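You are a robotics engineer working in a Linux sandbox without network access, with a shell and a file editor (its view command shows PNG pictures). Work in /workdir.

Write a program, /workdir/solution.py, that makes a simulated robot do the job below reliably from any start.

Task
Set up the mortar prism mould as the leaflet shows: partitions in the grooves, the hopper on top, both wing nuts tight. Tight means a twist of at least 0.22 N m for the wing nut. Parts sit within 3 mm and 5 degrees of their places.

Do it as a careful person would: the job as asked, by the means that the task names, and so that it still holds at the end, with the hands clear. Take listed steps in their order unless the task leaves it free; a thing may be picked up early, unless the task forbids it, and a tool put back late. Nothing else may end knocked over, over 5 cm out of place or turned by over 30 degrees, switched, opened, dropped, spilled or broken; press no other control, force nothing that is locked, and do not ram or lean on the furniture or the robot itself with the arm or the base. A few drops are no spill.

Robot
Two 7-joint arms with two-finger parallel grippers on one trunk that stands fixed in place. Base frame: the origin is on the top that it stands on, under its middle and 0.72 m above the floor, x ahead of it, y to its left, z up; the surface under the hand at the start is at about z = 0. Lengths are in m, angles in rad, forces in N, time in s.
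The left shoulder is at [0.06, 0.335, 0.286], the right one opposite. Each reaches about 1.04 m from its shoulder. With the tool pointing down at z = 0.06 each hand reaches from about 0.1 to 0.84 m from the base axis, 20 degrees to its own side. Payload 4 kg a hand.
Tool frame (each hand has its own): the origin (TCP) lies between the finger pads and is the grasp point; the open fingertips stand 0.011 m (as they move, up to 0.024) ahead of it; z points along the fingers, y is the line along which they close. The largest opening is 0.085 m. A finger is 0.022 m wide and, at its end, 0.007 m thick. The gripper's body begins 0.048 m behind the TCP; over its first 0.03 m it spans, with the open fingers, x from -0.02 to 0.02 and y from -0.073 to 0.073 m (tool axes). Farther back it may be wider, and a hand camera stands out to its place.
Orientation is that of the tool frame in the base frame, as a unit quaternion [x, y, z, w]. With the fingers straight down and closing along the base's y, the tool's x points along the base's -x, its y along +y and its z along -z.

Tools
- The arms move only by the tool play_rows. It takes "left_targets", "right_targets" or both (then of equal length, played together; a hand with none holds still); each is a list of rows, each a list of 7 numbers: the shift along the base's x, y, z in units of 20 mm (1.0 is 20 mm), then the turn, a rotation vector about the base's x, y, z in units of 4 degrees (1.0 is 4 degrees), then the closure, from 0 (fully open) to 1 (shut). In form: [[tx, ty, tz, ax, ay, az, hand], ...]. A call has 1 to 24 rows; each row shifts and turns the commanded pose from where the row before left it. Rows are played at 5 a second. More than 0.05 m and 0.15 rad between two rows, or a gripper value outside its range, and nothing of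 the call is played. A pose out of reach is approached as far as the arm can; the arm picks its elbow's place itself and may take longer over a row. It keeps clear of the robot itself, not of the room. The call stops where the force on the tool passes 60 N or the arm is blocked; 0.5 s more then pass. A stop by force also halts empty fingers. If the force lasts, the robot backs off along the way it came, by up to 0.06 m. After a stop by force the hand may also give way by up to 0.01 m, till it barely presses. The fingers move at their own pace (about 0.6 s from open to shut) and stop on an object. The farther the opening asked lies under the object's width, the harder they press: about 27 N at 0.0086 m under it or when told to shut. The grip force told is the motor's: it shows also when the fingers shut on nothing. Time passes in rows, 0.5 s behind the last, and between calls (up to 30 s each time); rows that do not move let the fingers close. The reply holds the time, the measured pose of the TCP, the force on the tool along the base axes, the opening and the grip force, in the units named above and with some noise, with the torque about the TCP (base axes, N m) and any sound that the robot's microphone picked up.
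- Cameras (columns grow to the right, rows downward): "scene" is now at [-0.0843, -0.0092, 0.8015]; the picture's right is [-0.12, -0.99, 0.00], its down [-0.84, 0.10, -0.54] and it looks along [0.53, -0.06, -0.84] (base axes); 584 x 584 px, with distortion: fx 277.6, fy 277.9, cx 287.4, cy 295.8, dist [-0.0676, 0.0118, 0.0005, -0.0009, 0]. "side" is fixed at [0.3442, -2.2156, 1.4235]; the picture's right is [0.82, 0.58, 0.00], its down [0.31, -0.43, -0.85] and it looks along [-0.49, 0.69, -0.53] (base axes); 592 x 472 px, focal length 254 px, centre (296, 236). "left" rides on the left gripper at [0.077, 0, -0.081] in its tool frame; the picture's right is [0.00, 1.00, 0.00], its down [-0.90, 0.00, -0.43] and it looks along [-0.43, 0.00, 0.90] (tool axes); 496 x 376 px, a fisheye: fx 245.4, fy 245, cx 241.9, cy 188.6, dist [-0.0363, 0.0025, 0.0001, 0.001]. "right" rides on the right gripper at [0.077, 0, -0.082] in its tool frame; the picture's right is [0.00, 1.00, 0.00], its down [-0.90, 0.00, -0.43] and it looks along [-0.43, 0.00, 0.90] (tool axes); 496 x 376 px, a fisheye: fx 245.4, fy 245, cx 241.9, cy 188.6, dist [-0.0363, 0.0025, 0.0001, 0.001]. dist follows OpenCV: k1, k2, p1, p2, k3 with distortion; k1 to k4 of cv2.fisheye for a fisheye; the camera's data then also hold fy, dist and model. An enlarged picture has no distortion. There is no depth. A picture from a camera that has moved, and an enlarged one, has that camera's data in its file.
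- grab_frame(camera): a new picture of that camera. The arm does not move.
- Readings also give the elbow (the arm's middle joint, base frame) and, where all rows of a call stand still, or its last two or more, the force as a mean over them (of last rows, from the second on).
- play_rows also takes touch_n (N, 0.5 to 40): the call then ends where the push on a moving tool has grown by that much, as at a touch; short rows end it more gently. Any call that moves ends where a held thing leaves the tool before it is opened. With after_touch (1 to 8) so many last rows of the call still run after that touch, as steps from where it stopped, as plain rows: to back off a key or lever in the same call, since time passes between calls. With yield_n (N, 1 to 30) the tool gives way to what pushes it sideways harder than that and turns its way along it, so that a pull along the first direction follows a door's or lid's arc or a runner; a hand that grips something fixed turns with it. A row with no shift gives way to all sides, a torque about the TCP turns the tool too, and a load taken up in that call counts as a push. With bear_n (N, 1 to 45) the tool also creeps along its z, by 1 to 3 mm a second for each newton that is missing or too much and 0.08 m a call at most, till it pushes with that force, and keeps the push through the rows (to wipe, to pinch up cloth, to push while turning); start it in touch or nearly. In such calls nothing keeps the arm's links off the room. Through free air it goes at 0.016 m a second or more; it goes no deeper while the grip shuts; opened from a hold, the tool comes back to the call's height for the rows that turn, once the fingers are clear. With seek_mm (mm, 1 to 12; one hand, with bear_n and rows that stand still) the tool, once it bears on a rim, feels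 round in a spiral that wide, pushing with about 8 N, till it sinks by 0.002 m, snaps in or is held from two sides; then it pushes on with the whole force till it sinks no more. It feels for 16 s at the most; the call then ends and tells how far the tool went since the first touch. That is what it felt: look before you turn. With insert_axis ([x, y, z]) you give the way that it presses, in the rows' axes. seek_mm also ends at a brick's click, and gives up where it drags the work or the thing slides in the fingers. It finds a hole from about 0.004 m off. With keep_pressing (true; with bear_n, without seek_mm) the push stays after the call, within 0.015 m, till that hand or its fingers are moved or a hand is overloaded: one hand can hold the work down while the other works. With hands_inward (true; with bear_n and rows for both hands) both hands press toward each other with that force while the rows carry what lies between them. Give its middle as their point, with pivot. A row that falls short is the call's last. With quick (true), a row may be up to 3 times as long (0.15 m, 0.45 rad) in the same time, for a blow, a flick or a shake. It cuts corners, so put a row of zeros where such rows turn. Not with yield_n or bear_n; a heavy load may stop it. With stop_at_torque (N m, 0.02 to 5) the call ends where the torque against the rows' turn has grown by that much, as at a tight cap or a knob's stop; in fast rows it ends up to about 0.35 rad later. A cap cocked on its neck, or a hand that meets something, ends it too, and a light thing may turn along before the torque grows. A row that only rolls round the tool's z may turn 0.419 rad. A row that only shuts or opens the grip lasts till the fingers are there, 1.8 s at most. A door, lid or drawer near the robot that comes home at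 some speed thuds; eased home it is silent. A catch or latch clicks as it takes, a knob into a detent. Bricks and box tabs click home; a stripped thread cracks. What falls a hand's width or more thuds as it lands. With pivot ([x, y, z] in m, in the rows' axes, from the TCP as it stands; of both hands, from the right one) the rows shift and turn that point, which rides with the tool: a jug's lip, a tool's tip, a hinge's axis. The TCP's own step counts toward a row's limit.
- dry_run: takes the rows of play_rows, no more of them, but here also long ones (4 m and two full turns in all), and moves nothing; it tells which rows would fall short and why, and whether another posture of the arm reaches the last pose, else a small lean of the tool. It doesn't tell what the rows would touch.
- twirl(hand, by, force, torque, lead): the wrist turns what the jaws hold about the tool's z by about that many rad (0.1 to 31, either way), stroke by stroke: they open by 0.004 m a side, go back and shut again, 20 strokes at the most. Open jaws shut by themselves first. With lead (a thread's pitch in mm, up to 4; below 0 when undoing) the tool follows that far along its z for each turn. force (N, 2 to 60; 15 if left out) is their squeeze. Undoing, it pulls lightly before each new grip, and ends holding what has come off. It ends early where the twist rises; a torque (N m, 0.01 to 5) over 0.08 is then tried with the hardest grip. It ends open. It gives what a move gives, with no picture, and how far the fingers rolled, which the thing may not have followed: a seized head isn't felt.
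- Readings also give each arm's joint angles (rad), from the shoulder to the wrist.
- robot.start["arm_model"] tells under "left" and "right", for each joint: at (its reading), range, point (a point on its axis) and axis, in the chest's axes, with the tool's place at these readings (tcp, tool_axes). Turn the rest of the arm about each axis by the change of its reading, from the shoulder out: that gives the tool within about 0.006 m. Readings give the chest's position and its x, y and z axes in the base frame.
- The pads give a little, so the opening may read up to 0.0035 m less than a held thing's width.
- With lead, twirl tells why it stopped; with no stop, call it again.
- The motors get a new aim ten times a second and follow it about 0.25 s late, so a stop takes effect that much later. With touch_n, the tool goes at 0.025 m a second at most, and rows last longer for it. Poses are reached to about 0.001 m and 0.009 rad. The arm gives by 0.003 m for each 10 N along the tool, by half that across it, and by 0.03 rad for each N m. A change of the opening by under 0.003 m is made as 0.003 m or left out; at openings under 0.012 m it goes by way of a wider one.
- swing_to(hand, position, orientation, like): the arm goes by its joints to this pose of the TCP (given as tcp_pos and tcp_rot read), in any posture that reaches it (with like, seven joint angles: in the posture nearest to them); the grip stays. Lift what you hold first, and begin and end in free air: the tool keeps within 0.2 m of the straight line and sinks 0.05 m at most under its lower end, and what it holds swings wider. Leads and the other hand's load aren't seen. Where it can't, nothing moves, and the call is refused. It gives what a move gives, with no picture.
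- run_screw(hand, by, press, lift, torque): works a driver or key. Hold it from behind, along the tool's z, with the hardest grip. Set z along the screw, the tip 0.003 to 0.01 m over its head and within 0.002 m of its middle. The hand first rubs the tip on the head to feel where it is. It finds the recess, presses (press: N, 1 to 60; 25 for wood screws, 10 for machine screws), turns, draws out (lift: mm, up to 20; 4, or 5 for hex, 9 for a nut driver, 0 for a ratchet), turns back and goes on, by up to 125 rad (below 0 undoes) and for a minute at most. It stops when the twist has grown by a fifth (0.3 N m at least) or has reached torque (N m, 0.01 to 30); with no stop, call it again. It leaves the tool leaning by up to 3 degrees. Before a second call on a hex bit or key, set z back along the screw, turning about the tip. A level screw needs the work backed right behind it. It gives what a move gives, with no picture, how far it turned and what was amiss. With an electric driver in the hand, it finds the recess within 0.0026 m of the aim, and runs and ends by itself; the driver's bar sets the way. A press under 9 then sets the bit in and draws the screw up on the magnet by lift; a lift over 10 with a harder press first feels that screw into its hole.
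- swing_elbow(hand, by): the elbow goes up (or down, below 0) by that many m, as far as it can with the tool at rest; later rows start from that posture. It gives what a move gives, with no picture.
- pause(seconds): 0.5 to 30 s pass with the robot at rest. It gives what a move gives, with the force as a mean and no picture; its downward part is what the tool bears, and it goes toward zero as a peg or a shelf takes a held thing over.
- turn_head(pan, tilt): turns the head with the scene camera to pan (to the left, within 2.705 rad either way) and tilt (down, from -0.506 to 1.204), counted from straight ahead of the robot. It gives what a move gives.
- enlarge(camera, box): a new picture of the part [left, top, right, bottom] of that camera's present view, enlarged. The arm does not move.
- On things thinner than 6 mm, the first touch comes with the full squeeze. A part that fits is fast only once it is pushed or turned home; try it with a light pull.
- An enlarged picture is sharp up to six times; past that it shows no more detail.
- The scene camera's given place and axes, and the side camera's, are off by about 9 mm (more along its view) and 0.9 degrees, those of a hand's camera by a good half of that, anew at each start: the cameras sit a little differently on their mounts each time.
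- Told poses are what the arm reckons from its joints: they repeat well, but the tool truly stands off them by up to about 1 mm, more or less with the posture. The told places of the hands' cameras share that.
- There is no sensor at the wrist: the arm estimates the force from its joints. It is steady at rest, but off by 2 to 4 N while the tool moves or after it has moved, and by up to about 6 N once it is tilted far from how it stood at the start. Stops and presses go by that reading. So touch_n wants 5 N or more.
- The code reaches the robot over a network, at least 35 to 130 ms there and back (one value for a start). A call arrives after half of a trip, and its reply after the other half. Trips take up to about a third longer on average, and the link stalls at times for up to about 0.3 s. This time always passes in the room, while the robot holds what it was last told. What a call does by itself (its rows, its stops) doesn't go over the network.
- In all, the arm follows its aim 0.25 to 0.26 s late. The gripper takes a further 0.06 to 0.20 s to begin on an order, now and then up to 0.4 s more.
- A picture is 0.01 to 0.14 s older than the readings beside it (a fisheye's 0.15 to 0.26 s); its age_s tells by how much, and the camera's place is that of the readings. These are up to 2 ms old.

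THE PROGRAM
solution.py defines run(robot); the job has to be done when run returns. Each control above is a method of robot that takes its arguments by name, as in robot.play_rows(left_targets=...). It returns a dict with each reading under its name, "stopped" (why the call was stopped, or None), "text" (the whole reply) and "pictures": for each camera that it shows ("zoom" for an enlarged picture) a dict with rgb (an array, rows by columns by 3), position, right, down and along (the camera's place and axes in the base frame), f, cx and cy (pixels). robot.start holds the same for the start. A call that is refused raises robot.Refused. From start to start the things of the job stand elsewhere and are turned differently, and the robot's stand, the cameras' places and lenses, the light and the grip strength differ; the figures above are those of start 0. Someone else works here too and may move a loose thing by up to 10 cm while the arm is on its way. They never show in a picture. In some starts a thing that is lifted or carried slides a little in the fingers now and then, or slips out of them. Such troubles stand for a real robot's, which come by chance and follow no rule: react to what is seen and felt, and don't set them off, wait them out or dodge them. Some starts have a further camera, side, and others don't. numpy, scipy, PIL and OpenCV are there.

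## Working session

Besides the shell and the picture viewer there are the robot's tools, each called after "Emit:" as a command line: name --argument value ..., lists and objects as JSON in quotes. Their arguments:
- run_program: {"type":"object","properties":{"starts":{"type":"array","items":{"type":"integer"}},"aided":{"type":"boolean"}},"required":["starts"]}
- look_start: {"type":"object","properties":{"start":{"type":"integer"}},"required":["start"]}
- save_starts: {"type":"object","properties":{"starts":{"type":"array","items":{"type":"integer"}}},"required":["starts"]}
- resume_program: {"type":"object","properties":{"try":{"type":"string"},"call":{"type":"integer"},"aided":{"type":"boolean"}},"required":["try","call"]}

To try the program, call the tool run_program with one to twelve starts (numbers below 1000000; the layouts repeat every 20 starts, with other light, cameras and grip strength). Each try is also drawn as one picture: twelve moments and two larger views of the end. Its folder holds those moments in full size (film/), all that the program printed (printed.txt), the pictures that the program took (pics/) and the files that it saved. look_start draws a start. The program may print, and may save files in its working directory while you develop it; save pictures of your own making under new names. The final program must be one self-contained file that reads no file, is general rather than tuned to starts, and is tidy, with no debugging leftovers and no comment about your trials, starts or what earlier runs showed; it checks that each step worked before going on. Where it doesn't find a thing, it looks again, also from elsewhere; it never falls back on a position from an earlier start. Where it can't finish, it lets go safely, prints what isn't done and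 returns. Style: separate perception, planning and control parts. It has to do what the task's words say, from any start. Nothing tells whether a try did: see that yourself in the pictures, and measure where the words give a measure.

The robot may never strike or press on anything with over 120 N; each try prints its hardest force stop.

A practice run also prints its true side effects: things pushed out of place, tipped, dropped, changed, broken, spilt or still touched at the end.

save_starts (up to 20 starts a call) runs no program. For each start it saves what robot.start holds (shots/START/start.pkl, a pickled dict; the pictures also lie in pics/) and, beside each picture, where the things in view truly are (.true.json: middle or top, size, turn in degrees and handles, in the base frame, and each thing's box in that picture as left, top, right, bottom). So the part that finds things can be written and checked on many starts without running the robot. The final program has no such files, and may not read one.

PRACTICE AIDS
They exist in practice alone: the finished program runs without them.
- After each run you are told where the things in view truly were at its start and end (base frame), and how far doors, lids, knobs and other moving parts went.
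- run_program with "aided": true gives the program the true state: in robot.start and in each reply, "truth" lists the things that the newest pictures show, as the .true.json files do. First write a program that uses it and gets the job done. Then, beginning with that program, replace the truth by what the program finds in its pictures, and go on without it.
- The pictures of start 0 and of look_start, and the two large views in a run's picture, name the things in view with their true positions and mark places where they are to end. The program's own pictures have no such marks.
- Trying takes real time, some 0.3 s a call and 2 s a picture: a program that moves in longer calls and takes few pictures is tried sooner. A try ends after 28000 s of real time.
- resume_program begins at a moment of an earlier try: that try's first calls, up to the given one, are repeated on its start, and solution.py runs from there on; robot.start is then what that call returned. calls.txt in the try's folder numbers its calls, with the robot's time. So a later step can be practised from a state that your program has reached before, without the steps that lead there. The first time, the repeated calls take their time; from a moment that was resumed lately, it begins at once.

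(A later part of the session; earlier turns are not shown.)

```bash
cd /workdir/dev; cat src/t_control.py src/v_survey.py
```

```text
# ======================================================================
# Control: one arm with its gripper and camera
# ======================================================================

STRETCH = 9


class Setback(Exception):
    """A step did not go as planned."""


class Refused(Setback):
    """The robot refuses a call."""


class Blocked(Setback):
    """An arm finds no clear way."""


class Lost(Setback):
    """A part is not where it was thought to be."""


class Jammed(Lost):
    """The jaws cannot get round a part, or it does not come free."""


class Link:
    """The connection to the robot, with its newest readings."""

    def __init__(self, robot):
        self.robot, self.readings = robot, dict(robot.start)

    def call(self, name, **arguments):
        try:
            reply = getattr(self.robot, name)(**arguments)
        except self.robot.Refused as refusal:
            raise Refused(f"{name} was refused: {refusal}") from None
        self.readings.update(reply)
        return reply


class Held:
    """A part in the jaws: its pose in the tool frame, and the least opening that still holds it."""

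    def __init__(self, kind, grip, in_tool):
        self.kind, self.grip, self.in_tool = kind, grip, in_tool
        self.least = 0.6 * THICKNESS.get(kind, grip.width) - 2 * MM


class Arm:
    def __init__(self, link, side):
        self.link, self.side = link, side
        start = link.robot.start
        chest = pose(start["chest position"], np.array(start["chest axes"]).T)
        self.kinematics = Kinematics(start["arm_model"][side], chest)
        self.mount = Mount()
        self.lens = View(start["pictures"][side], Mount())
        self.lens_in_tool = inverse(self.pose) @ self.lens.told
        self.closure = 1 - min(self.opening / FULL_OPENING, 1)
        self.held, self.other, self.parked_body, self.base_frame = None, None, None, None

    def reading(self, name):
        return self.link.readings[f"{self.side}_{name}"]

    @property
    def pose(self):
        return pose(self.reading("tcp_pos"), Rotation.from_quat(self.reading("tcp_rot")).as_matrix())

    @property
    def joints(self):
        return np.array(self.reading("joint angles"))

    @property
    def opening(self):
        return float(np.clip(self.reading("opening"), 0, FULL_OPENING))

    @property
    def force(self):
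        return np.array(self.reading("ft_force"))

    @property
    def twist(self):
        return self.reading("moment")[2]

    @property
    def part(self):
        """The pose of the held part."""
        return self.pose @ self.held.in_tool

    def tool_for(self, part):
        """The tool pose that brings the held part to that pose."""
        return part @ inverse(self.held.in_tool)

    def rows_to(self, poses):
        rows, last = [], self.pose
        for T in poses:
            rows.append([*(T[:3, 3] - last[:3, 3]) / 0.02, *rotation_between(last, T) / (4 * DEG), self.closure])
            last = T
        return [[float(v) for v in row] for row in rows]

    def order(self, name, **arguments):
        """One call that moves this arm. Returns why it stopped early, if it did."""
        stopped = self.link.call(name, **arguments)["stopped"]
        for arm in (self, self.other):
            if arm.held and arm.opening < arm.held.least:
                name, arm.held = arm.held.kind.name, None
                raise Lost(f"the {name} slipped out of the jaws")
        return stopped

    def play(self, poses, **options):
        """Lead the tool through the poses. A held part that only shifts in the jaws does not end the move."""
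        jolts = 0
        while poses:
            poses = straight(self.pose, poses[0], step=0.048, turn_step=0.145) + poses[1:]
            part, poses = poses[:24], poses[24:]
            stopped = self.order("play_rows", **{f"{self.side}_targets": self.rows_to(part)}, **options)
            if stopped and "left the tool" in stopped and jolts < 5:
                reached = np.argmin([distance(T, self.pose) + 0.1 * angle_between(T, self.pose) for T in part])
                poses, jolts = part[reached:] + poses, jolts + 1
            elif stopped:
                return stopped
        return None

    def set_opening(self, opening):
        self.closure = float(np.clip(1 - opening / FULL_OPENING, 0, 1))
        self.rest(1)

    def rest(self, rows=2, **options):
        still = [[0.0] * 6 + [self.closure]] * rows
        return self.order("play_rows", **{f"{self.side}_targets": still}, **options)

    def move(self, goal, step=0.03, **options):
        return self.play(straight(self.pose, goal, step=step), **options)

    def roll(self, angle, step=0.27, **options):
        """Turn the tool clockwise about the vertical. The place that it is aimed at stays, even if it is pushed aside."""
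        angles, start = np.linspace(0, angle, int(np.ceil(abs(angle) / step)) + 1)[1:], self.pose
        return self.play([pose(start[:3, 3], turn(Z, -a)[:3, :3] @ start[:3, :3]) for a in angles], **options)

    def free_elbow(self):
        """Raise the elbow if it has wandered to the trunk, as it does when the tool rolls far. Returns whether it rose."""
        x, y, z = self.reading("elbow")
        if np.hypot(x, y) < 0.16:
            self.order("swing_elbow", hand=self.side, by=0.3)
            say('   elbow',(x,y,z),self.reading('elbow'))
        return self.reading("elbow")[2] > z + 0.01

    def travel(self, poses, still_clear):
        """Play the poses stretch by stretch, as long as the rest is clear from the posture that the arm has come to."""
        for i in range(0, len(poses), STRETCH):
            if i and not still_clear(poses[i:]):
                return False
            stopped = self.play(poses[i:i + STRETCH])
            if stopped:
                raise Setback(f"the {self.side} arm was stopped: {stopped}")
        return True

    def swing(self, T, joints):
        stopped = self.order("swing_to", hand=self.side, position=T[:3, 3].tolist(), like=joints.tolist(),
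                             orientation=Rotation.from_matrix(T[:3, :3]).as_quat().tolist())
        if stopped and "left the tool" not in stopped:
            raise Setback(f"the {self.side} arm was stopped: {stopped}")
        return not stopped

    def links(self):
        """The arm from its foot to its wrist, as spheres."""
        centres, radii, _ = link_spheres(self.kinematics, self.joints[None])
        x, y, z = self.kinematics.shoulder
        return Spheres(centres[0], radii) + Spheres(lattice([x], [y], np.linspace(0.03, z, 7)), 0.05)

    def hand(self):
        """The hand and what it holds, as spheres in the tool frame."""
        load = self.held.kind.spheres.at(self.held.in_tool) if self.held else Spheres()
        return gripper_spheres(round(self.opening, 3)) + load

    def body(self):
        return self.links() + self.hand().at(self.pose)

    def view(self, picture):
        return View(picture, self.mount, gripper_solids(self.opening).at(self.pose), self.links() + self.other.body())

    def look_around(self):
        """A whole picture from the hand's camera."""
        return self.view(self.link.call("grab_frame", camera=self.side)["pictures"][self.side])

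    def look(self, points, margin=8):
        """An enlarged picture of the points from the hand's camera."""
        pixels = self.lens.project(points, self.pose @ self.lens_in_tool @ self.mount.error)
        size = np.array([self.lens.width, self.lens.height])
        pixels = np.clip(pixels, 0, size)
        low, high = pixels.min(axis=0) - margin, pixels.max(axis=0) + margin
        half = np.clip((high - low).max() / 2, 42, 170)
        middle = np.clip((low + high) / 2, half, size - half)
        frame = [int(v) for v in (*(middle - half), *(middle + half))]
        picture = self.link.call("enlarge", camera=self.side, box=frame)["pictures"]["zoom"]
        return self.view(picture)


# ======================================================================
# Control: travelling and surveying
# ======================================================================

PARK_OFFSET = 0.4
VANTAGES = ((0.0, 0.28), (0.07, 0.24), (0.03, 0.2))


def downward(x, y, z, yaw):
    """The tool pointing down; at yaw 0 its camera is on the side of the base's +x."""
    return flat_pose(x, y, z, yaw) @ DOWN


class Cell:
    """The two arms and the scene that they work in."""

    def __init__(self, robot):
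        self.link, self.scene = Link(robot), Scene()
        self.left, self.right = self.arms = Arm(self.link, "left"), Arm(self.link, "right")
        self.left.other, self.right.other = self.right, self.left
        self.vantages = itertools.cycle(VANTAGES)

    def router(self, arm):
        return Router(arm.kinematics, BENCH + self.scene.obstacles(), arm.other.body(), arm.hand())

    def ease(self, arm):
        """Swing the elbow back where it has wandered to an awkward place."""
        joints = self.router(arm).easier_posture(arm.joints, arm.pose)
        if joints is not None:
            say('  ease',arm.joints.round(1))
            with contextlib.suppress(Refused):
                arm.swing(arm.pose, joints)

    def go(self, arm, goals, then=()):
        """Travel to one of the goals, from which the arm can go on through `then`."""
        router = self.router(arm)

        def still_clear(poses):
            return router.follows(arm.joints, poses) is not None

        def swing(T, joints):
            try:
                return arm.swing(T, joints)
            except Refused:
                say('   refused',arm.joints.round(1),joints.round(1))
                router.futile.append(np.array([arm.joints, joints]))
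                return False

        def make_room():
            """Try what may open a route. Returns whether there was anything left to try."""
            if arm.free_elbow():
                return True
            way_out = router.way_out(arm.joints, arm.pose)
            say('   narrow or way out',bool(way_out))
            if way_out:
                arm.travel(way_out, still_clear)
            return bool(way_out) or router.narrow()

        for _ in range(12):
            route = router.best_route(arm.joints, arm.pose, goals, then)
            if not route and make_room():
                continue
            if not route:
                break
            predicted(router, arm, route)
            if (arm.travel(route.before, still_clear) and all(swing(*ends) for ends in route.swings)
                    and arm.travel(route.after, still_clear)):
                if router.follows(arm.joints, [arm.pose], then) is not None:
                    return predicted(router, arm)
                router.futile.append(np.array([arm.joints] * 2))
            say('   replan', arm.joints)
        raise Blocked(f"the {arm.side} arm finds no clear way")

    def hover(self, arm, x, y, z, yaw):
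        """Bring the tool to about that place, pointing down, and let it come to rest."""
        inward = -np.sign(y - self.scene.base.place[1])
        self.go(arm, [downward(x + dx, y + inward * dy, z, yaw + turned * DEG)
                      for dy in (0, 0.04, 0.08) for dx in (0, 0.05) for turned in (0, -15, 15, -30, 30)])
        arm.rest(1)

    def park(self, arm):
        """Take the arm well aside of the base plate."""
        x, y, _ = self.scene.base.place
        aside = np.sign(arm.kinematics.shoulder[1])
        if aside * (arm.pose[1, 3] - y) < PARK_OFFSET - 0.09 or arm.pose[2, 3] < 0.23:
            self.hover(arm, x, y + aside * PARK_OFFSET, 0.28, 0)
        self.ease(arm)
        arm.parked_body = arm.body()

    def first_look(self):
        """Find the walls and the base plate, roughly, in the pictures of the start; failing that, with the head turned."""
        pictures = self.link.robot.start["pictures"]
        views, robot = [arm.view(pictures[arm.side]) for arm in self.arms], self.left.body() + self.right.body()
        for pan in (None, 0.3, -0.4, 0.7):
            if pan:
                self.link.call("turn_head", pan=pan, tilt=1.0)
                pictures = self.link.call("grab_frame", camera="scene")["pictures"]
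            views.append(View(pictures["scene"], Mount(), None, robot))
            bases = [poses[0] for view in views for poses in find_by_colour(view, BASE)]
            if bases:
                base = max(bases, key=lambda thing: thing.score)
                base.frame = flat_pose(*base.place, wrap(yaw_of(base.frame), np.pi))
                self.scene.room, self.scene.base = BenchMap(views).room().grown(0.01), base
                return
        raise Setback("the base plate is not found")

    def calibrate(self, arm):
        """Fit the camera's mount, and the base plate, to three close views of the plate."""
        base, views = self.scene.base, []
        for yaw in (np.pi, np.pi / 2, 0):
            self.hover(arm, *base.place[:2], 0.19, yaw)
            views.append(arm.look(base.points, margin=20))
        found = [poses[0] for view in views for poses in find_by_colour(view, BASE) if poses[0].score > 0.85]
        if found:
            yaw = np.mean([wrap(yaw_of(thing.frame), np.pi) for thing in found])
            base.frame = flat_pose(*np.mean([thing.place for thing in found], axis=0), yaw)
        for reach in (0.008, 0.003):
            base = base.fitted(views, reach, mount=arm.mount)
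        if base.score < 0.5:
            raise Setback("the base plate does not show clearly")
        self.scene.base, arm.base_frame = base, base.frame

    def note_seated(self, arm, views):
        """Note the parts that sit in their slots already, as one may that slipped out of the jaws over it."""
        scene = self.scene
        for step in scene.steps:
            for slot in (slot for slot in step if not slot.thing):
                seat = arm.base_frame @ inverse(scene.base.frame) @ scene.seat(slot)
                guesses = [seat] if slot.kind is not NUT else [
                    lifted(seat, -share * NUT_TRAVEL) @ turn(Z, yaw * DEG) for share in (0, 0.5, 1) for yaw in range(0, 180, 20)]
                slot.thing, _ = find_seated(views, scene, arm.base_frame, slot, guesses)
            if not all(slot.thing for slot in step):
                return

    def survey(self):
        """Look over the whole bench with both hands' cameras, from other places each time, and list the loose parts."""
        scene, views, close = self.scene, [], {arm: [] for arm in self.arms}
        ahead, height = next(self.vantages)
        for arm, steps in ((self.right, (-0.38, -0.19, 0)), (self.left, (0.4, 0.2, 0))):
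            self.park(arm.other)
            for yaw, order in ((np.pi, steps), (0, steps[::-1])):
                for step in order:
                    self.hover(arm, scene.base.place[0] + ahead, scene.base.place[1] + step, height, yaw)
                    views.append(arm.look_around())
                    if step == 0 and arm.base_frame is not None:
                        close[arm].append(arm.look(scene.base.points))
                if arm.base_frame is None:
                    self.calibrate(arm)
        self.park(self.left)
        self.note_seated(self.left, close[self.left])
        bench = BenchMap(views)
        if not len(scene.spots):
            scene.room = bench.room().grown(0.005)
        plates = [thing for thing in scene.things if thing.kind in THICKNESS]
        unmoved = [plate for plate in plates if still_there(views, plate)]
        scene.mishaps += [plate.place for plate in plates if plate not in unmoved]
        scene.things = find_parts(views, scene.base, scene.fixed(), scene.wanted(), scene.mishaps, unmoved)
        scene.spots, scene.elbow_room = bench.elbow_room(union(t.solids for t in scene.things if t.kind.colour))
```

```bash
cd /workdir/dev; sed -n 1,240p src/w_skills.py
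```

```text
# ======================================================================
# Control: handling the parts
# ======================================================================

TOUCH, PUSH, SHOVE = 9, 10, 15
HOVER_HIGH, HOVER_LOW = 0.045, 0.012
TIGHT, SNUG, MOST_STROKES, CLEAR_OF_WINGS = 0.45, 2 * MM, 18, NUT_SPAN + 0.012
SEATED, THREADED, DEEP_IN_GROOVES = 2.5 * MM, 2.2 * MM, 0.012
PAD_FRICTION = 0.58
JAW_PLAY = 0.55  # how far the jaws can turn on a nut's hub till they meet its wings
GIVE = 0.15 * MM  # how far the arm gives sideways for each newton
AIM_OFFSETS = 0.7 * MM * np.array([(0, 0), (0, 0), (1, 1), (-1, -1), (1, -1), (-1, 1)])


def turned_since(start, tool):
    """How far a tool that points down has turned clockwise, within a stroke."""
    return wrap(yaw_of(start) - yaw_of(tool) - STROKE / 2) + STROKE / 2


class Fitter(Cell):
    """Takes parts, lays them down and sets them into the mould."""

    def side_views(self, arm, plate):
        """From one place a plate's height and lean hardly show, so the hand swings aside about it, if it has room, and back."""
        start, router = arm.pose, self.router(arm)
        for angle in (0.4, -0.4, 0.25, -0.25):
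            poses = straight(start, lifted(plate.frame @ turn(X, angle) @ inverse(plate.frame) @ start, 0.01))
            if router.hand_gap(poses).min() > TRAVEL_CLEARANCE and router.follows(arm.joints, poses) is not None:
                arm.play(poses)
                arm.rest(1)
                view = arm.look(plate.points, margin=25)
                arm.move(start)
                return [view]
        return []

    def inspect(self, arm, thing):
        """The thing as the hand's camera shows it from close by."""
        views = self.side_views(arm, thing) if thing.kind in THICKNESS else []
        arm.rest(1)
        found = recognise([*views, arm.look(thing.points, margin=25)], thing, self.scene.obstacles(thing))
        self.scene.replace(thing)
        if not found:
            raise Lost(f"the {thing.kind.name} is not where it was seen")
        self.scene.things = [other for other in self.scene.things if overlap(other, found.solids.grown(2 * MM)) < 0.2] + [found]
        return found

    def look_closer(self, thing):
        """Inspect a thing from above, or from nearer the middle of the bench, where the least of it is hidden."""
        arm = min(self.arms, key=lambda arm: np.linalg.norm(arm.kinematics.shoulder - thing.place))
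        self.park(arm.other)
        solids, router = self.scene.obstacles(thing), self.router(arm)
        inward = unit((self.scene.base.place + 0.1 * X - thing.place) * (1, 1, 0))
        goals = [downward(*thing.place + height * Z + aside * inward, yaw)
                 for height, aside in ((0.14, 0), (0.19, 0), (0.16, 0.07), (0.19, 0.12)) for yaw in np.arange(8) * np.pi / 4]
        goals = [T for T in goals if router.hand_gap([T])[0] > TRAVEL_CLEARANCE and len(router.postures(T))]
        goals.sort(key=lambda T: solids.hide(thing.points, (T @ arm.lens_in_tool)[:3, 3]).mean() + distance(T, thing.frame))
        self.go(arm, goals[:10])
        return self.inspect(arm, thing)

    def line_up(self, plan, choose):
        """Bring the hand before the thing, and plan anew for what it sees there till the plan holds."""
        arm = plan.arm
        self.park(arm.other)
        self.ease(arm)
        for _ in range(3):
            arm.set_opening(plan.pick.opening)
            self.go(arm, [backed(plan.pick.tool)], [plan.pick.tool])
            thing = self.inspect(arm, plan.thing)
            plan = choose(thing, [arm]) if thing.kind is plan.thing.kind else None
            if not plan or distance(backed(plan.pick.tool), arm.pose) < 0.015 > angle_between(plan.pick.tool, arm.pose) / 20:
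                break
        return plan

    def grasp(self, plan):
        """Bring the jaws round the thing and close them. They may stop short, if that leaves a hold."""
        arm, stance, grip, thing = plan.arm, plan.pick, plan.grip, plan.thing

        def shortfall():
            return (inverse(arm.pose) @ stance.tool)[2, 3]

        stopped = arm.move(backed(stance.tool, 0.008), 0.008, touch_n=TOUCH) or arm.move(stance.tool, 0.004, touch_n=TOUCH)
        if not stopped and distance(arm.pose, stance.tool) > 5 * MM:
            self.release(arm, stance)
            raise Blocked(f"the {arm.side} arm does not get to the {thing.kind.name}")
        if thing.rest.name == "flat" and not stopped:  # the fingertips feel for what the plate lies on
            stopped = arm.move(backed(stance.tool, -8 * MM), 0.003, touch_n=TOUCH) or arm.move(stance.tool)
            say('   felt for it',round(shortfall()*1e3,1),arm.force,arm.pose[2,3])
        if stopped and thing.kind in THICKNESS and not grip.across and shortfall() < grip.bite - 6 * MM:
            arm.set_opening(0)  # this rights a plate that leans
            arm.set_opening(grip.width + 5 * MM)
            stopped = arm.move(stance.tool, 0.004, touch_n=TOUCH)
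        if stopped and shortfall() < grip.bite - (2 * MM if grip.across or thing.kind in SMALL_PARTS else 9 * MM):
            stopped = arm.move(backed(arm.pose, 1.5 * MM + tip_ahead(grip.width) - tip_ahead(arm.opening)))
        if stopped:
            self.release(arm, stance)
            raise Jammed(f"the jaws do not get round the {thing.kind.name}")
        self.close_on(arm, thing, grip, stance)

    def close_on(self, arm, thing, grip, stance):
        """Shut the jaws on a thing; on a plate's edges in two steps, lest a finger that misses let the other push it far."""
        for opening in (grip.width - 0.01, 0) if grip.across and thing.kind in THICKNESS else (0,):
            arm.set_opening(opening)
            excess = arm.opening - grip.width
            if opening: say('   edges',round(excess*1e3,1),arm.force,arm.pose[2,3])
            if not -5 * MM < excess < 3 * MM:
                self.release(arm, stance)
                raise (Jammed if excess > 0 else Lost)(f"the jaws do not close on the {thing.kind.name} as planned")
        arm.held = Held(thing.kind, grip, inverse(grip.tool))
        self.scene.replace(thing)

    def take_hold(self, plan):
        plan.arm.set_opening(plan.pick.opening)
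        self.go(plan.arm, [backed(plan.pick.tool)], [plan.pick.tool])
        self.grasp(plan)

    def lift_out(self, arm, stance, thing):
        way = backed if thing.kind in SMALL_PARTS else lifted
        if arm.move(way(stance.tool, 0.02), 0.005, touch_n=17) or arm.move(way(stance.tool)):
            arm.move(stance.tool, 0.004, touch_n=TOUCH)
            self.release(arm, stance)
            self.scene.replace(None, thing)
            raise Jammed(f"the {thing.kind.name} does not come free")

    @staticmethod
    def draw_up(arm):
        """Raise the end of a jammed plate till it is free, by a long, steady pull, no harder than the pads can hold."""
        start, idle, most = arm.pose, arm.force, PAD_FRICTION * arm.reading("grasp_force")
        for _ in range(100):
            load = arm.force - idle
            if most + load[2] > 0:
                arm.move(moved(arm.pose, (*GIVE * load[:2], np.clip((most + load[2]) / 3, 1.2, 4) * MM)))
            resists = idle[2] - arm.force[2] > 0.6 * most
            if resists:
                arm.order("pause", seconds=20)
            say('   pull',round(distance(start,arm.pose)*1e3,1),arm.force-idle,round(most,1))
            if distance(start, arm.pose) > (0.065 if resists else 0.04):
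                return

    def slide_to(self, arm, plate, grip):
        """Lead the open jaws along a plate to a grip; they may drag it a little. Returns the plate as it stands then."""
        for _ in range(3):
            poses = straight(arm.pose, plate.pose @ grip.tool, step=0.005)
            if self.router(arm).follows(arm.joints, poses) is None:
                break
            arm.play(poses, touch_n=TOUCH)
            arm.rest(2)
            seen = recognise([arm.look(plate.points, margin=40)], plate, self.scene.obstacles()) or plate
            along, aside, _ = (inverse(plate.frame) @ seen.frame)[:3, 3]
            say('   slid',round(along*1e3,1),round(aside*1e3,1),six(inverse(plate.pose@grip.tool)@arm.pose))
            if abs(along) > 0.055 or abs(aside) > 0.01:
                break
            plate = askew(plate.kind, plate.pose @ shift(along))
            if abs((inverse(plate.pose) @ arm.pose @ inverse(grip.tool))[0, 3]) < 6 * MM:
                break
        return plate

    def work_loose(self, plan):
        """Free a plate, which the arm holds by an end, from what jams it. The jaws stay round it, lest it topple."""
        arm, grip = plan.arm, plan.grip
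        self.draw_up(arm)
        arm.move(lifted(plan.pick.tool, -0.02), 0.004, touch_n=SHOVE)
        say('   lowered end',six(arm.pose),arm.force)
        middle = Grip(shift(-grip.contact[0, 3]) @ grip.contact, grip.bite, grip.width)
        plate = askew(plan.thing.kind, flat_pose(*arm.part[:2, 3], RACK_HEIGHT + 0.016, yaw_of(arm.part)))
        arm.held = None
        arm.set_opening(grip.width + 3 * MM)
        arm.move(lifted(arm.pose, min((plate.pose @ middle.tool - arm.pose)[2, 3], 0)), 0.005, touch_n=TOUCH)
        arm.set_opening(grip.width + 8 * MM)
        plate = self.slide_to(arm, plate, middle)
        stance = Stance(arm.pose, plan.pick.opening, backed)
        self.close_on(arm, plate, middle, stance)
        self.lift_out(arm, stance, plate)
        self.refit(arm, jolted=True)

    def refit(self, arm, points=(), jolted=False):
        """Look at the held part, and at further points, and note how the part sits in the jaws.

        A partition shows little but its top edge, so its end under the camera is looked at closely too.
        """
        arm.rest(2)
        kind = arm.held.kind
        views = [arm.look(np.vstack([apply(arm.part, kind.shape.points), *points]))]
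        if kind is PARTITION:
            ends = apply(arm.part, lattice([-0.076, 0.076], [0], [-PLATE_HEIGHT / 2, PLATE_HEIGHT / 2]))
            views.append(arm.look(ends[[np.linalg.norm(ends - views[0].eye, axis=1).argmin()]]))
        fit = fit_held(views, kind, arm.part, arm.pose, self.scene.obstacles(), jolted)
        if fit.support > 0.4:
            arm.held.in_tool = inverse(arm.pose) @ fit.pose
        return [view.hiding(kind.shape.solids.at(arm.part)) for view in views]

    def release(self, arm, stance):
        arm.held = None
        arm.set_opening(stance.opening)
        arm.move(stance.way(arm.pose, 0.012), 0.004)
        arm.move(stance.way(arm.pose, APPROACH - 0.012))

    def carry(self, arm, part, then):
        """Bring the held part to that pose."""
        if arm.held.kind in SMALL_PARTS and self.scene.steps[0][0].thing:
            for place in self.scene.way_round(arm.part[:3, 3], part[:3, 3]):
                with contextlib.suppress(Blocked):
                    self.go(arm, [arm.tool_for(pose(place + height * Z, part[:3, :3])) for height in (0.1, 0.14)])
        self.go(arm, [arm.tool_for(part)], then)

    def lay_down(self, plan):
        arm, goal = plan.arm, plan.place.tool @ inverse(plan.grip.tool)
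        self.carry(arm, lifted(goal, HOVER_HIGH), [arm.tool_for(goal)])
        self.refit(arm)
        if not arm.move(arm.tool_for(lifted(goal, 0.006)), 0.008, touch_n=TOUCH):
            arm.move(arm.tool_for(lifted(goal, -0.001)), 0.002, touch_n=6)
        say('  down',six(arm.pose),arm.force,arm.opening)
        self.release(arm, plan.place)
        truth(self.link,plan.result.kind.name,plan.result.pose)
        self.scene.replace(None, plan.result)

    def let_go(self, arm):
        """Put away what the hand holds; where that cannot be done, lower it onto what is below and open."""
        if not arm.held:
            return
        plans = Planner(self.scene, [arm]).putting_away(arm, askew(arm.held.kind, arm.part), arm.held.grip)
        for plan in itertools.islice(plans, 0, 12, 3):
            try:
                return self.lay_down(plan)
            except Setback:
                if not arm.held:
                    raise
        stance = Stance(arm.pose, arm.opening + 0.012, lifted)
        arm.held = None
        arm.move(lifted(arm.pose, 0.02 - arm.pose[2, 3]), 0.005, touch_n=TOUCH)
        self.release(arm, stance)
        raise Lost("a part had to be let go")

    def hand_over(self, giver):
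        """Pass a plate that is held by its edges to the other hand, which takes it by its faces."""
        taker, planner = giver.other, Planner(self.scene, self.arms)
        offers = list(itertools.islice(planner.offers(giver), 2))
        self.go(giver, offers)
        for look in (True, False):
```

```bash
cd /workdir/dev; sed -n 241,460p src/w_skills.py; cat src/y_job.py
```

```text
            plan = planner.taking_over(giver, giver.pose, giver.links())
            if not plan:
                raise Setback("the other hand cannot take the plate over")
            taker.set_opening(plan.pick.opening)
            self.go(taker, [backed(plan.pick.tool)])
            say('  offer',giver.side,six(giver.pose),giver.joints.round(1),taker.joints.round(1),six(plan.grip.tool))
            if look:
                taker.rest(1)
                view = taker.look(apply(giver.part, giver.held.kind.shape.points))
                fit = fit_offered(view, giver.held.kind, giver.part, gripper_solids(giver.opening).at(giver.pose))
                if fit.support < 0.4:
                    raise Setback("the plate does not show in the hand that offers it")
                giver.held.in_tool = inverse(giver.pose) @ fit.pose
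        self.grasp(plan)
        say('  taken',six(inverse(plan.pick.tool)@taker.pose),taker.force,giver.force)
        self.release(giver, Stance(giver.pose, PLATE_HEIGHT + 0.012, backed))
        self.park(giver)

    @staticmethod
    def lead_into_grooves(arm, entry):
        """Dip a partition's far end and nose it into its groove; then let the near end down, wagging it."""
        far = -np.sign(arm.pose[:3, 0] @ entry[:3, 0])
        corner = shift(far * PARTITION_SIZE[0] / 2, 0, -PLATE_HEIGHT / 2)

        def tool(ahead, aside, depth, dip, wag):
            there = shift(far * ahead * MM, aside * MM, -depth * MM) @ turn(Z, wag * DEG) @ turn(Y, far * dip * DEG)
            return arm.tool_for(entry @ corner @ there @ inverse(corner))

        waves = np.sin(np.arange(1, 21) * np.pi / 4)
        arm.play([tool(-6, 0, depth, dip, 0) for depth, dip in ((-3, 0), (-3, 0), (1, 1.6), (6, 3.3), (6, 3.3))]
                 + [tool(ahead, 2 * wave, 6, 3.3, 0) for ahead, wave in zip(np.linspace(-3, 2, 16), waves)])
        say('   nosed',six(inverse(entry)@arm.part),arm.force,arm.reading('moment'))
        arm.play([tool(2, 0, 6, dip, 0.9 * wave) for dip, wave in zip(np.linspace(2.2, 0, 20), waves)] + [tool(0, 0, 8, 0, 0)] * 2)

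    def lower_into(self, arm, slot, goal, offset):
        """Aim by pictures of both the part and the mould, and lower the part. Returns the goal as they show it."""
        kind, views = slot.kind, []
        target = [apply(lifted(goal, by), kind.shape.points) for by in (0, -0.05 * (kind is NUT))]
        for height in (HOVER_HIGH, HOVER_LOW):
            arm.move(arm.tool_for(lifted(goal, slot.depth + height)))
            views = self.refit(arm, target) + views * (kind in SMALL_PARTS)
        frame = fit_mould(views, self.scene, arm.base_frame, kind)
        seen = frame @ inverse(arm.base_frame) @ goal
        goal = seen @ shift(*offset)
        if kind is PARTITION:
            self.lead_into_grooves(arm, lifted(goal, slot.depth))
            say('   felt',six(inverse(lifted(goal, slot.depth))@arm.part),arm.force,arm.reading('moment')); truth(self.link,'partition',arm.part)
        else:
            arm.move(arm.tool_for(lifted(goal, slot.depth + 0.003)))

        def press_down():
            """Lower the part for as long as it sinks; the rubbing of a groove can feel like a touch."""
            for _ in range(5):
                before = arm.part[2, 3]
                arm.move(lifted(arm.pose, goal[2, 3] - before - 0.004), 0.004, touch_n=7)
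                if arm.part[2, 3] < goal[2, 3] + SEATED or before - arm.part[2, 3] < 1.5 * MM:
                    break
            return arm.part[2, 3] - goal[2, 3]

        if SEATED < press_down() < slot.depth + 0.004 and kind is not PARTITION:
            say('   seek from', round((arm.part[2, 3] - goal[2, 3])*1e3,1))
            arm.rest(2, bear_n=PUSH, seek_mm=3, insert_axis=[0, 0, -1])
            press_down()
        return seen

    def start_thread(self, arm, seat):
        """Give the held nut its first half turn. Returns whether it has taken the thread; if not, it is turned back."""
        axis, start = pose(arm.part[:3, 3]), arm.pose

        def turning(first, last):
            return [axis @ turn(Z, -angle) @ inverse(axis) @ start for angle in np.linspace(first, last, 25)[1:]]

        arm.play(turning(0, STROKE), stop_at_torque=0.3)
        arm.move(lifted(arm.pose, seat[2, 3] - arm.part[2, 3]), 0.002, touch_n=7)
        say('started',six(inverse(pose(seat[:3,3]))@arm.part),arm.opening,arm.force,arm.reading('moment'))
        if arm.part[2, 3] < seat[2, 3] + THREADED:
            return True
        arm.play(turning(turned_since(start, arm.pose), 0))
        return False

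    def push_home(self, arm, seat):
        """Push the held partition down, if both its ends are in their grooves. Returns whether they are."""
        highest = arm.part[2, 3] - seat[2, 3]
        if DEEP_IN_GROOVES < highest < PLATE_HEIGHT - 0.01:
            self.refit(arm, jolted=True)
            say('   stuck',six(inverse(seat)@arm.part))
            highest = arm.part[2, 3] + abs(arm.part[2, 0]) * PARTITION_SIZE[0] / 2 - seat[2, 3]
        if highest > PLATE_HEIGHT - 0.01:
            return False
        if highest > DEEP_IN_GROOVES:  # it wedges unless it is level
            arm.move(arm.tool_for(arm.part @ turn(Y, np.arctan(arm.part[2, 0] / arm.part[2, 2]))), touch_n=SHOVE)
        arm.move(lifted(arm.pose, seat[2, 3] - arm.part[2, 3] - 0.004), 0.004, touch_n=SHOVE)
        say('   pushed',six(inverse(seat)@arm.part),arm.force)
        return True

    def insert(self, arm, slot, goal):
        """Set the held part into its slot. A partition that misses its grooves swings, and has to be grasped anew."""
        kind, goal = slot.kind, arm.base_frame @ inverse(self.scene.base.frame) @ goal
        tool = arm.tool_for(goal)
        self.carry(arm, lifted(goal, slot.depth + HOVER_HIGH), [tool, *stroke(tool) * (kind is NUT)])
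        for offset in AIM_OFFSETS[:1 if kind is PARTITION else None]:
            seat = self.lower_into(arm, slot, goal, offset)
            if (self.push_home(arm, seat) if kind is PARTITION
                    else arm.part[2, 3] < seat[2, 3] + SEATED and (kind is not NUT or self.start_thread(arm, seat))):
                return
            arm.move(lifted(arm.pose, seat[2, 3] + slot.depth + HOVER_HIGH - arm.part[2, 3]), 0.01)
            self.refit(arm, jolted=True)
        raise Setback(f"the {kind.name} does not go in")

    def confirm(self, arm, slot, part):
        """Look at a part that was let go in its slot, and note it there if it sits right. Returns its pose as seen."""
        scene = self.scene
        arm.rest(1)
        views = [arm.look(apply(part, slot.kind.shape.points), margin=25)]
        seat = arm.base_frame @ inverse(scene.base.frame) @ scene.seat(slot)
        guesses = [flat_pose(*seat[:2, 3], part[2, 3] if slot.kind is NUT else seat[2, 3], yaw_of(part)), part]
        if slot.kind is NUT:
            guesses += [guesses[0] @ turn(Z, yaw * DEG) for yaw in range(-90, 90, 15)]
        slot.thing = None
        slot.thing, seen = find_seated(views, scene, arm.base_frame, slot, guesses)
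        if not slot.thing:
            raise Lost(f"the {slot.kind.name} does not sit right")
        return seen

    @staticmethod
    def pull_tight(arm, start):
        """Turn the nut in the jaws by half a turn at the most, trying the twist wherever it rises. Is it tight?"""
        idle = arm.twist
        for _ in range(12):
            stopped = arm.roll(STROKE - turned_since(start, arm.pose), 0.13, stop_at_torque=0.3)
            for _ in range(8 if stopped else 0):
                arm.roll(0.025)
                say('   twist',round(turned_since(start,arm.pose)/DEG,1),arm.opening,arm.twist,idle)
                if min(arm.twist, arm.twist - idle) > TIGHT:
                    return True
            if turned_since(start, arm.pose) > STROKE - 0.1:
                break
        return False

    def turn_down(self, arm, tool, free, most):
        """Turn a nut by half turns, the `free` ones briskly; the jaws stay at one height, and the nut sinks between them.

        Returns the angle turned, and whether the nut is tight.
        """
        total, tight = 0.0, False
        for count in range(most):
            if count:
                arm.set_opening(CLEAR_OF_WINGS)
                arm.free_elbow()
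                arm.roll(-turned_since(tool, arm.pose), 0.32)
                arm.free_elbow()
                if distance(tool, arm.pose) > 0.8 * MM or angle_between(tool, arm.pose) > 0.03:
                    arm.move(tool)
            arm.set_opening(0)
            if count < free:
                arm.roll(STROKE, stop_at_torque=TIGHT)
            else:
                tight = self.pull_tight(arm, tool)
            turned = turned_since(tool, arm.pose)
            say('stroke',count,free,tool[:3,3]*1e3,round(turned/DEG),arm.opening,arm.force,arm.reading('moment'))
            total += turned
            if tight or turned < STROKE - 0.1:
                break
        return total, tight

    def screw_down(self, plan, partner):
        """Run a nut down its stud and tighten it.

        A nut that bears alone would lever the hopper up, so it stops short of its sleeve till its partner is down too.
        """
        arm, slot, tool = plan.arm, plan.slot, plan.pick.tool
        self.park(arm.other)
        arm.set_opening(CLEAR_OF_WINGS)
        self.go(arm, [backed(tool)], [tool, *stroke(tool)])
        nut = self.confirm(arm, slot, arm.base_frame @ inverse(self.scene.base.frame) @ slot.thing.pose)
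        tool = min((flat_pose(*nut[:2, 3], SLEEVE_TOP, yaw_of(nut) + yaw) @ plan.grip.tool for yaw in (0, np.pi)),
                   key=lambda T: angle_between(T, tool))
        stance = Stance(tool, CLEAR_OF_WINGS, lifted)
        if arm.move(backed(tool, 0.03)) or arm.move(tool, 0.005, touch_n=TOUCH):
            self.release(arm, stance)
            raise Lost("the jaws do not get round the wing nut")
        free = int((slot.gap - 0.6 * MM) / (PITCH * STROKE / (2 * np.pi)))
        turned, tight = self.turn_down(arm, tool, free, MOST_STROKES if partner.gap < SNUG else free)
        partner.tight &= turned < JAW_PLAY + 0.35
        nut = arm.pose @ inverse(plan.grip.tool)
        self.release(arm, stance)
        self.confirm(arm, slot, nut)
        truth(self.link,'nut');truth(self.link,'sleeve')
        slot.tight = tight and slot.gap < SNUG
        if tight and not slot.tight:
            raise Setback("a wing nut binds above its sleeve")

    def shove(self, plan):
        """Push a thing along the bench, for as long as it slides easily. It has to be found anew after that."""
        arm, start = plan.arm, plan.pick.tool
        arm.set_opening(0)
        self.go(arm, [backed(start)], [start, plan.place.tool])
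        if arm.move(start, 0.005, touch_n=TOUCH):
            arm.move(backed(arm.pose, 2 * MM))
        if arm.pose[2, 3] - start[2, 3] < np.ptp(plan.thing.points[:, 2]) - 4 * MM:
            arm.move(lifted(plan.place.tool, arm.pose[2, 3] - start[2, 3]), 0.005, touch_n=SHOVE)
            arm.move(moved(arm.pose, -0.004 * unit(plan.place.tool[:3, 3] - start[:3, 3])))
        self.release(arm, plan.place)
        raise Lost(f"the {plan.thing.kind.name} had to be pushed out of a tight place")

    def perform(self, plan):
        arm = plan.arm
        if not plan.grip:
            return self.shove(plan)
        self.take_hold(plan)
        self.lift_out(arm, plan.pick, plan.thing)
        if not plan.place:
            return self.hand_over(arm)
        if not plan.slot:
            return self.lay_down(plan)
        self.insert(arm, plan.slot, plan.place.tool @ inverse(plan.grip.tool))
        part = arm.part
        self.release(arm, plan.place)
        self.confirm(arm, plan.slot, part)


# ======================================================================
# The job
# ======================================================================

MOST_MOVES, MOST_SETBACKS_IN_A_ROW = 120, 10


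class Job:
    """Follows the leaflet step by step, and takes up a step again where it went wrong."""

    def __init__(self, robot):
        self.fitter = Fitter(robot)
        self.scene, self.arms = self.fitter.scene, self.fitter.arms
        self.surveyed = False

    @contextlib.contextmanager
    def attempting(self, plan):
        """Note a plan that goes wrong, so that another is preferred next time."""
        try:
            yield
        except Setback:
            self.scene.failures.append(plan)
            self.scene.mishaps += [plan.thing.place, plan.arm.pose[:3, 3]]
            raise

    def closer_looks(self, things):
        """Each of the things as a closer look shows it, if a hand can get there."""
        for thing in things:
            with contextlib.suppress(Blocked):
                yield self.fitter.look_closer(thing)

    def move(self, things, choose):
        plan = choose(things, self.arms)
        if not plan:
            self.scene.mishaps += [thing.place for thing in (self.scene.base, *things)]
            plan = next(filter(None, (choose([thing], self.arms) for thing in self.closer_looks(things))), None)
        if not plan:
            raise Lost("no part for this step can be found and taken")
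        with self.attempting(plan):
            plan = self.fitter.line_up(plan, lambda thing, arms: choose([thing], arms))
            try:
                if plan:
                    self.fitter.perform(plan)
            except Jammed:
                if not self.loosen(plan.thing):
                    raise

    def loosen(self, thing):
        """Take a plate that is jammed or hemmed in by an end, and work it loose. Returns whether an end could be taken."""
        for plan in Planner(self.scene, self.arms).loosenings(thing):
            with contextlib.suppress(Jammed):
                self.fitter.park(plan.arm.other)
                self.fitter.take_hold(plan)
            if plan.arm.held:
                self.fitter.work_loose(plan)
                return True
        return False

    def onward(self, things, arms):
        """The next move toward a slot. Parts that have fallen go first, unless they have thwarted several plans."""
        planner = Planner(self.scene, arms)
        fallen = [thing for thing in things if (fallen_plate(thing) or thing.ground > RACK_HEIGHT)
                  and sum(distance(plan.thing.frame, thing.frame) < 0.04 for plan in self.scene.failures) < 4]
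        return (planner.next_move(fallen, self.arms)
                or planner.next_move([thing for thing in things if thing not in fallen], self.arms))

    def aside(self, things, arms):
        return Planner(self.scene, arms).next_move(things, self.arms, early=True)

    def clear_the_way(self):
        """Small parts that the finished mould would wall in are first laid where they can be taken."""
        due = self.scene.open_slots()[0].kind
        for thing in [thing for thing in self.scene.things if thing.kind in SMALL_PARTS and thing.kind is not due]:
            if not Planner(self.scene.when_due(thing.kind), self.arms).graspable(thing, 2.5) and self.aside([thing], self.arms):
                self.move([thing], self.aside)

    def tighten(self):
        """Work on the higher of the nuts that are not tight."""
        slot = max(self.scene.open_slots(), key=lambda slot: slot.gap)
        plan = Planner(self.scene, self.arms).tightening(slot)
        if not plan:
            raise Lost("no way is found to turn a wing nut")
        with self.attempting(plan):
            self.fitter.screw_down(plan, next(other for other in self.scene.steps[-1] if other is not slot))

    def advance(self):
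        """Make one move toward the leaflet's next step."""
        if not self.scene.base:
            return self.fitter.first_look()
        for arm in self.arms:
            if arm.held:
                self.scene.mishaps.append(arm.pose[:3, 3])
                return self.fitter.let_go(arm)
        if not self.surveyed:
            self.fitter.survey()
            self.surveyed = True
            return self.clear_the_way()
        if all(slot.thing for slot in self.scene.slots):
            return self.tighten()
        kind = self.scene.open_slots()[0].kind
        return self.move([thing for thing in self.scene.things if thing.kind is kind], self.onward)

    def work(self):
        setbacks = 0
        for _ in range(MOST_MOVES):
            done = sum(slot.done for slot in self.scene.slots)
            try:
                self.advance()
            except Setback as setback:
                say('SETBACK', repr(setback))
                print(f"Setback: {setback}.")
                self.surveyed &= not isinstance(setback, Lost)
                setbacks += 1
            if sum(slot.done for slot in self.scene.slots) > done:
                setbacks = 0
            if not self.scene.open_slots() or setbacks >= MOST_SETBACKS_IN_A_ROW:
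                return

    def withdraw(self):
        for step, arm in itertools.product((self.fitter.let_go, self.fitter.park), self.arms) if self.scene.base else ():
            with contextlib.suppress(Setback):
                step(arm)

    def report(self):
        missing = [f"{slot.kind.name} not {'tight' if slot.thing else 'in place'}" for slot in self.scene.slots if not slot.done]
        print(f"Not done: {', '.join(missing)}." if missing else "The mould is set up and both wing nuts are tight.")


def run(robot):
    job = Job(robot)
    job.work()
    job.withdraw()
    job.report()
```

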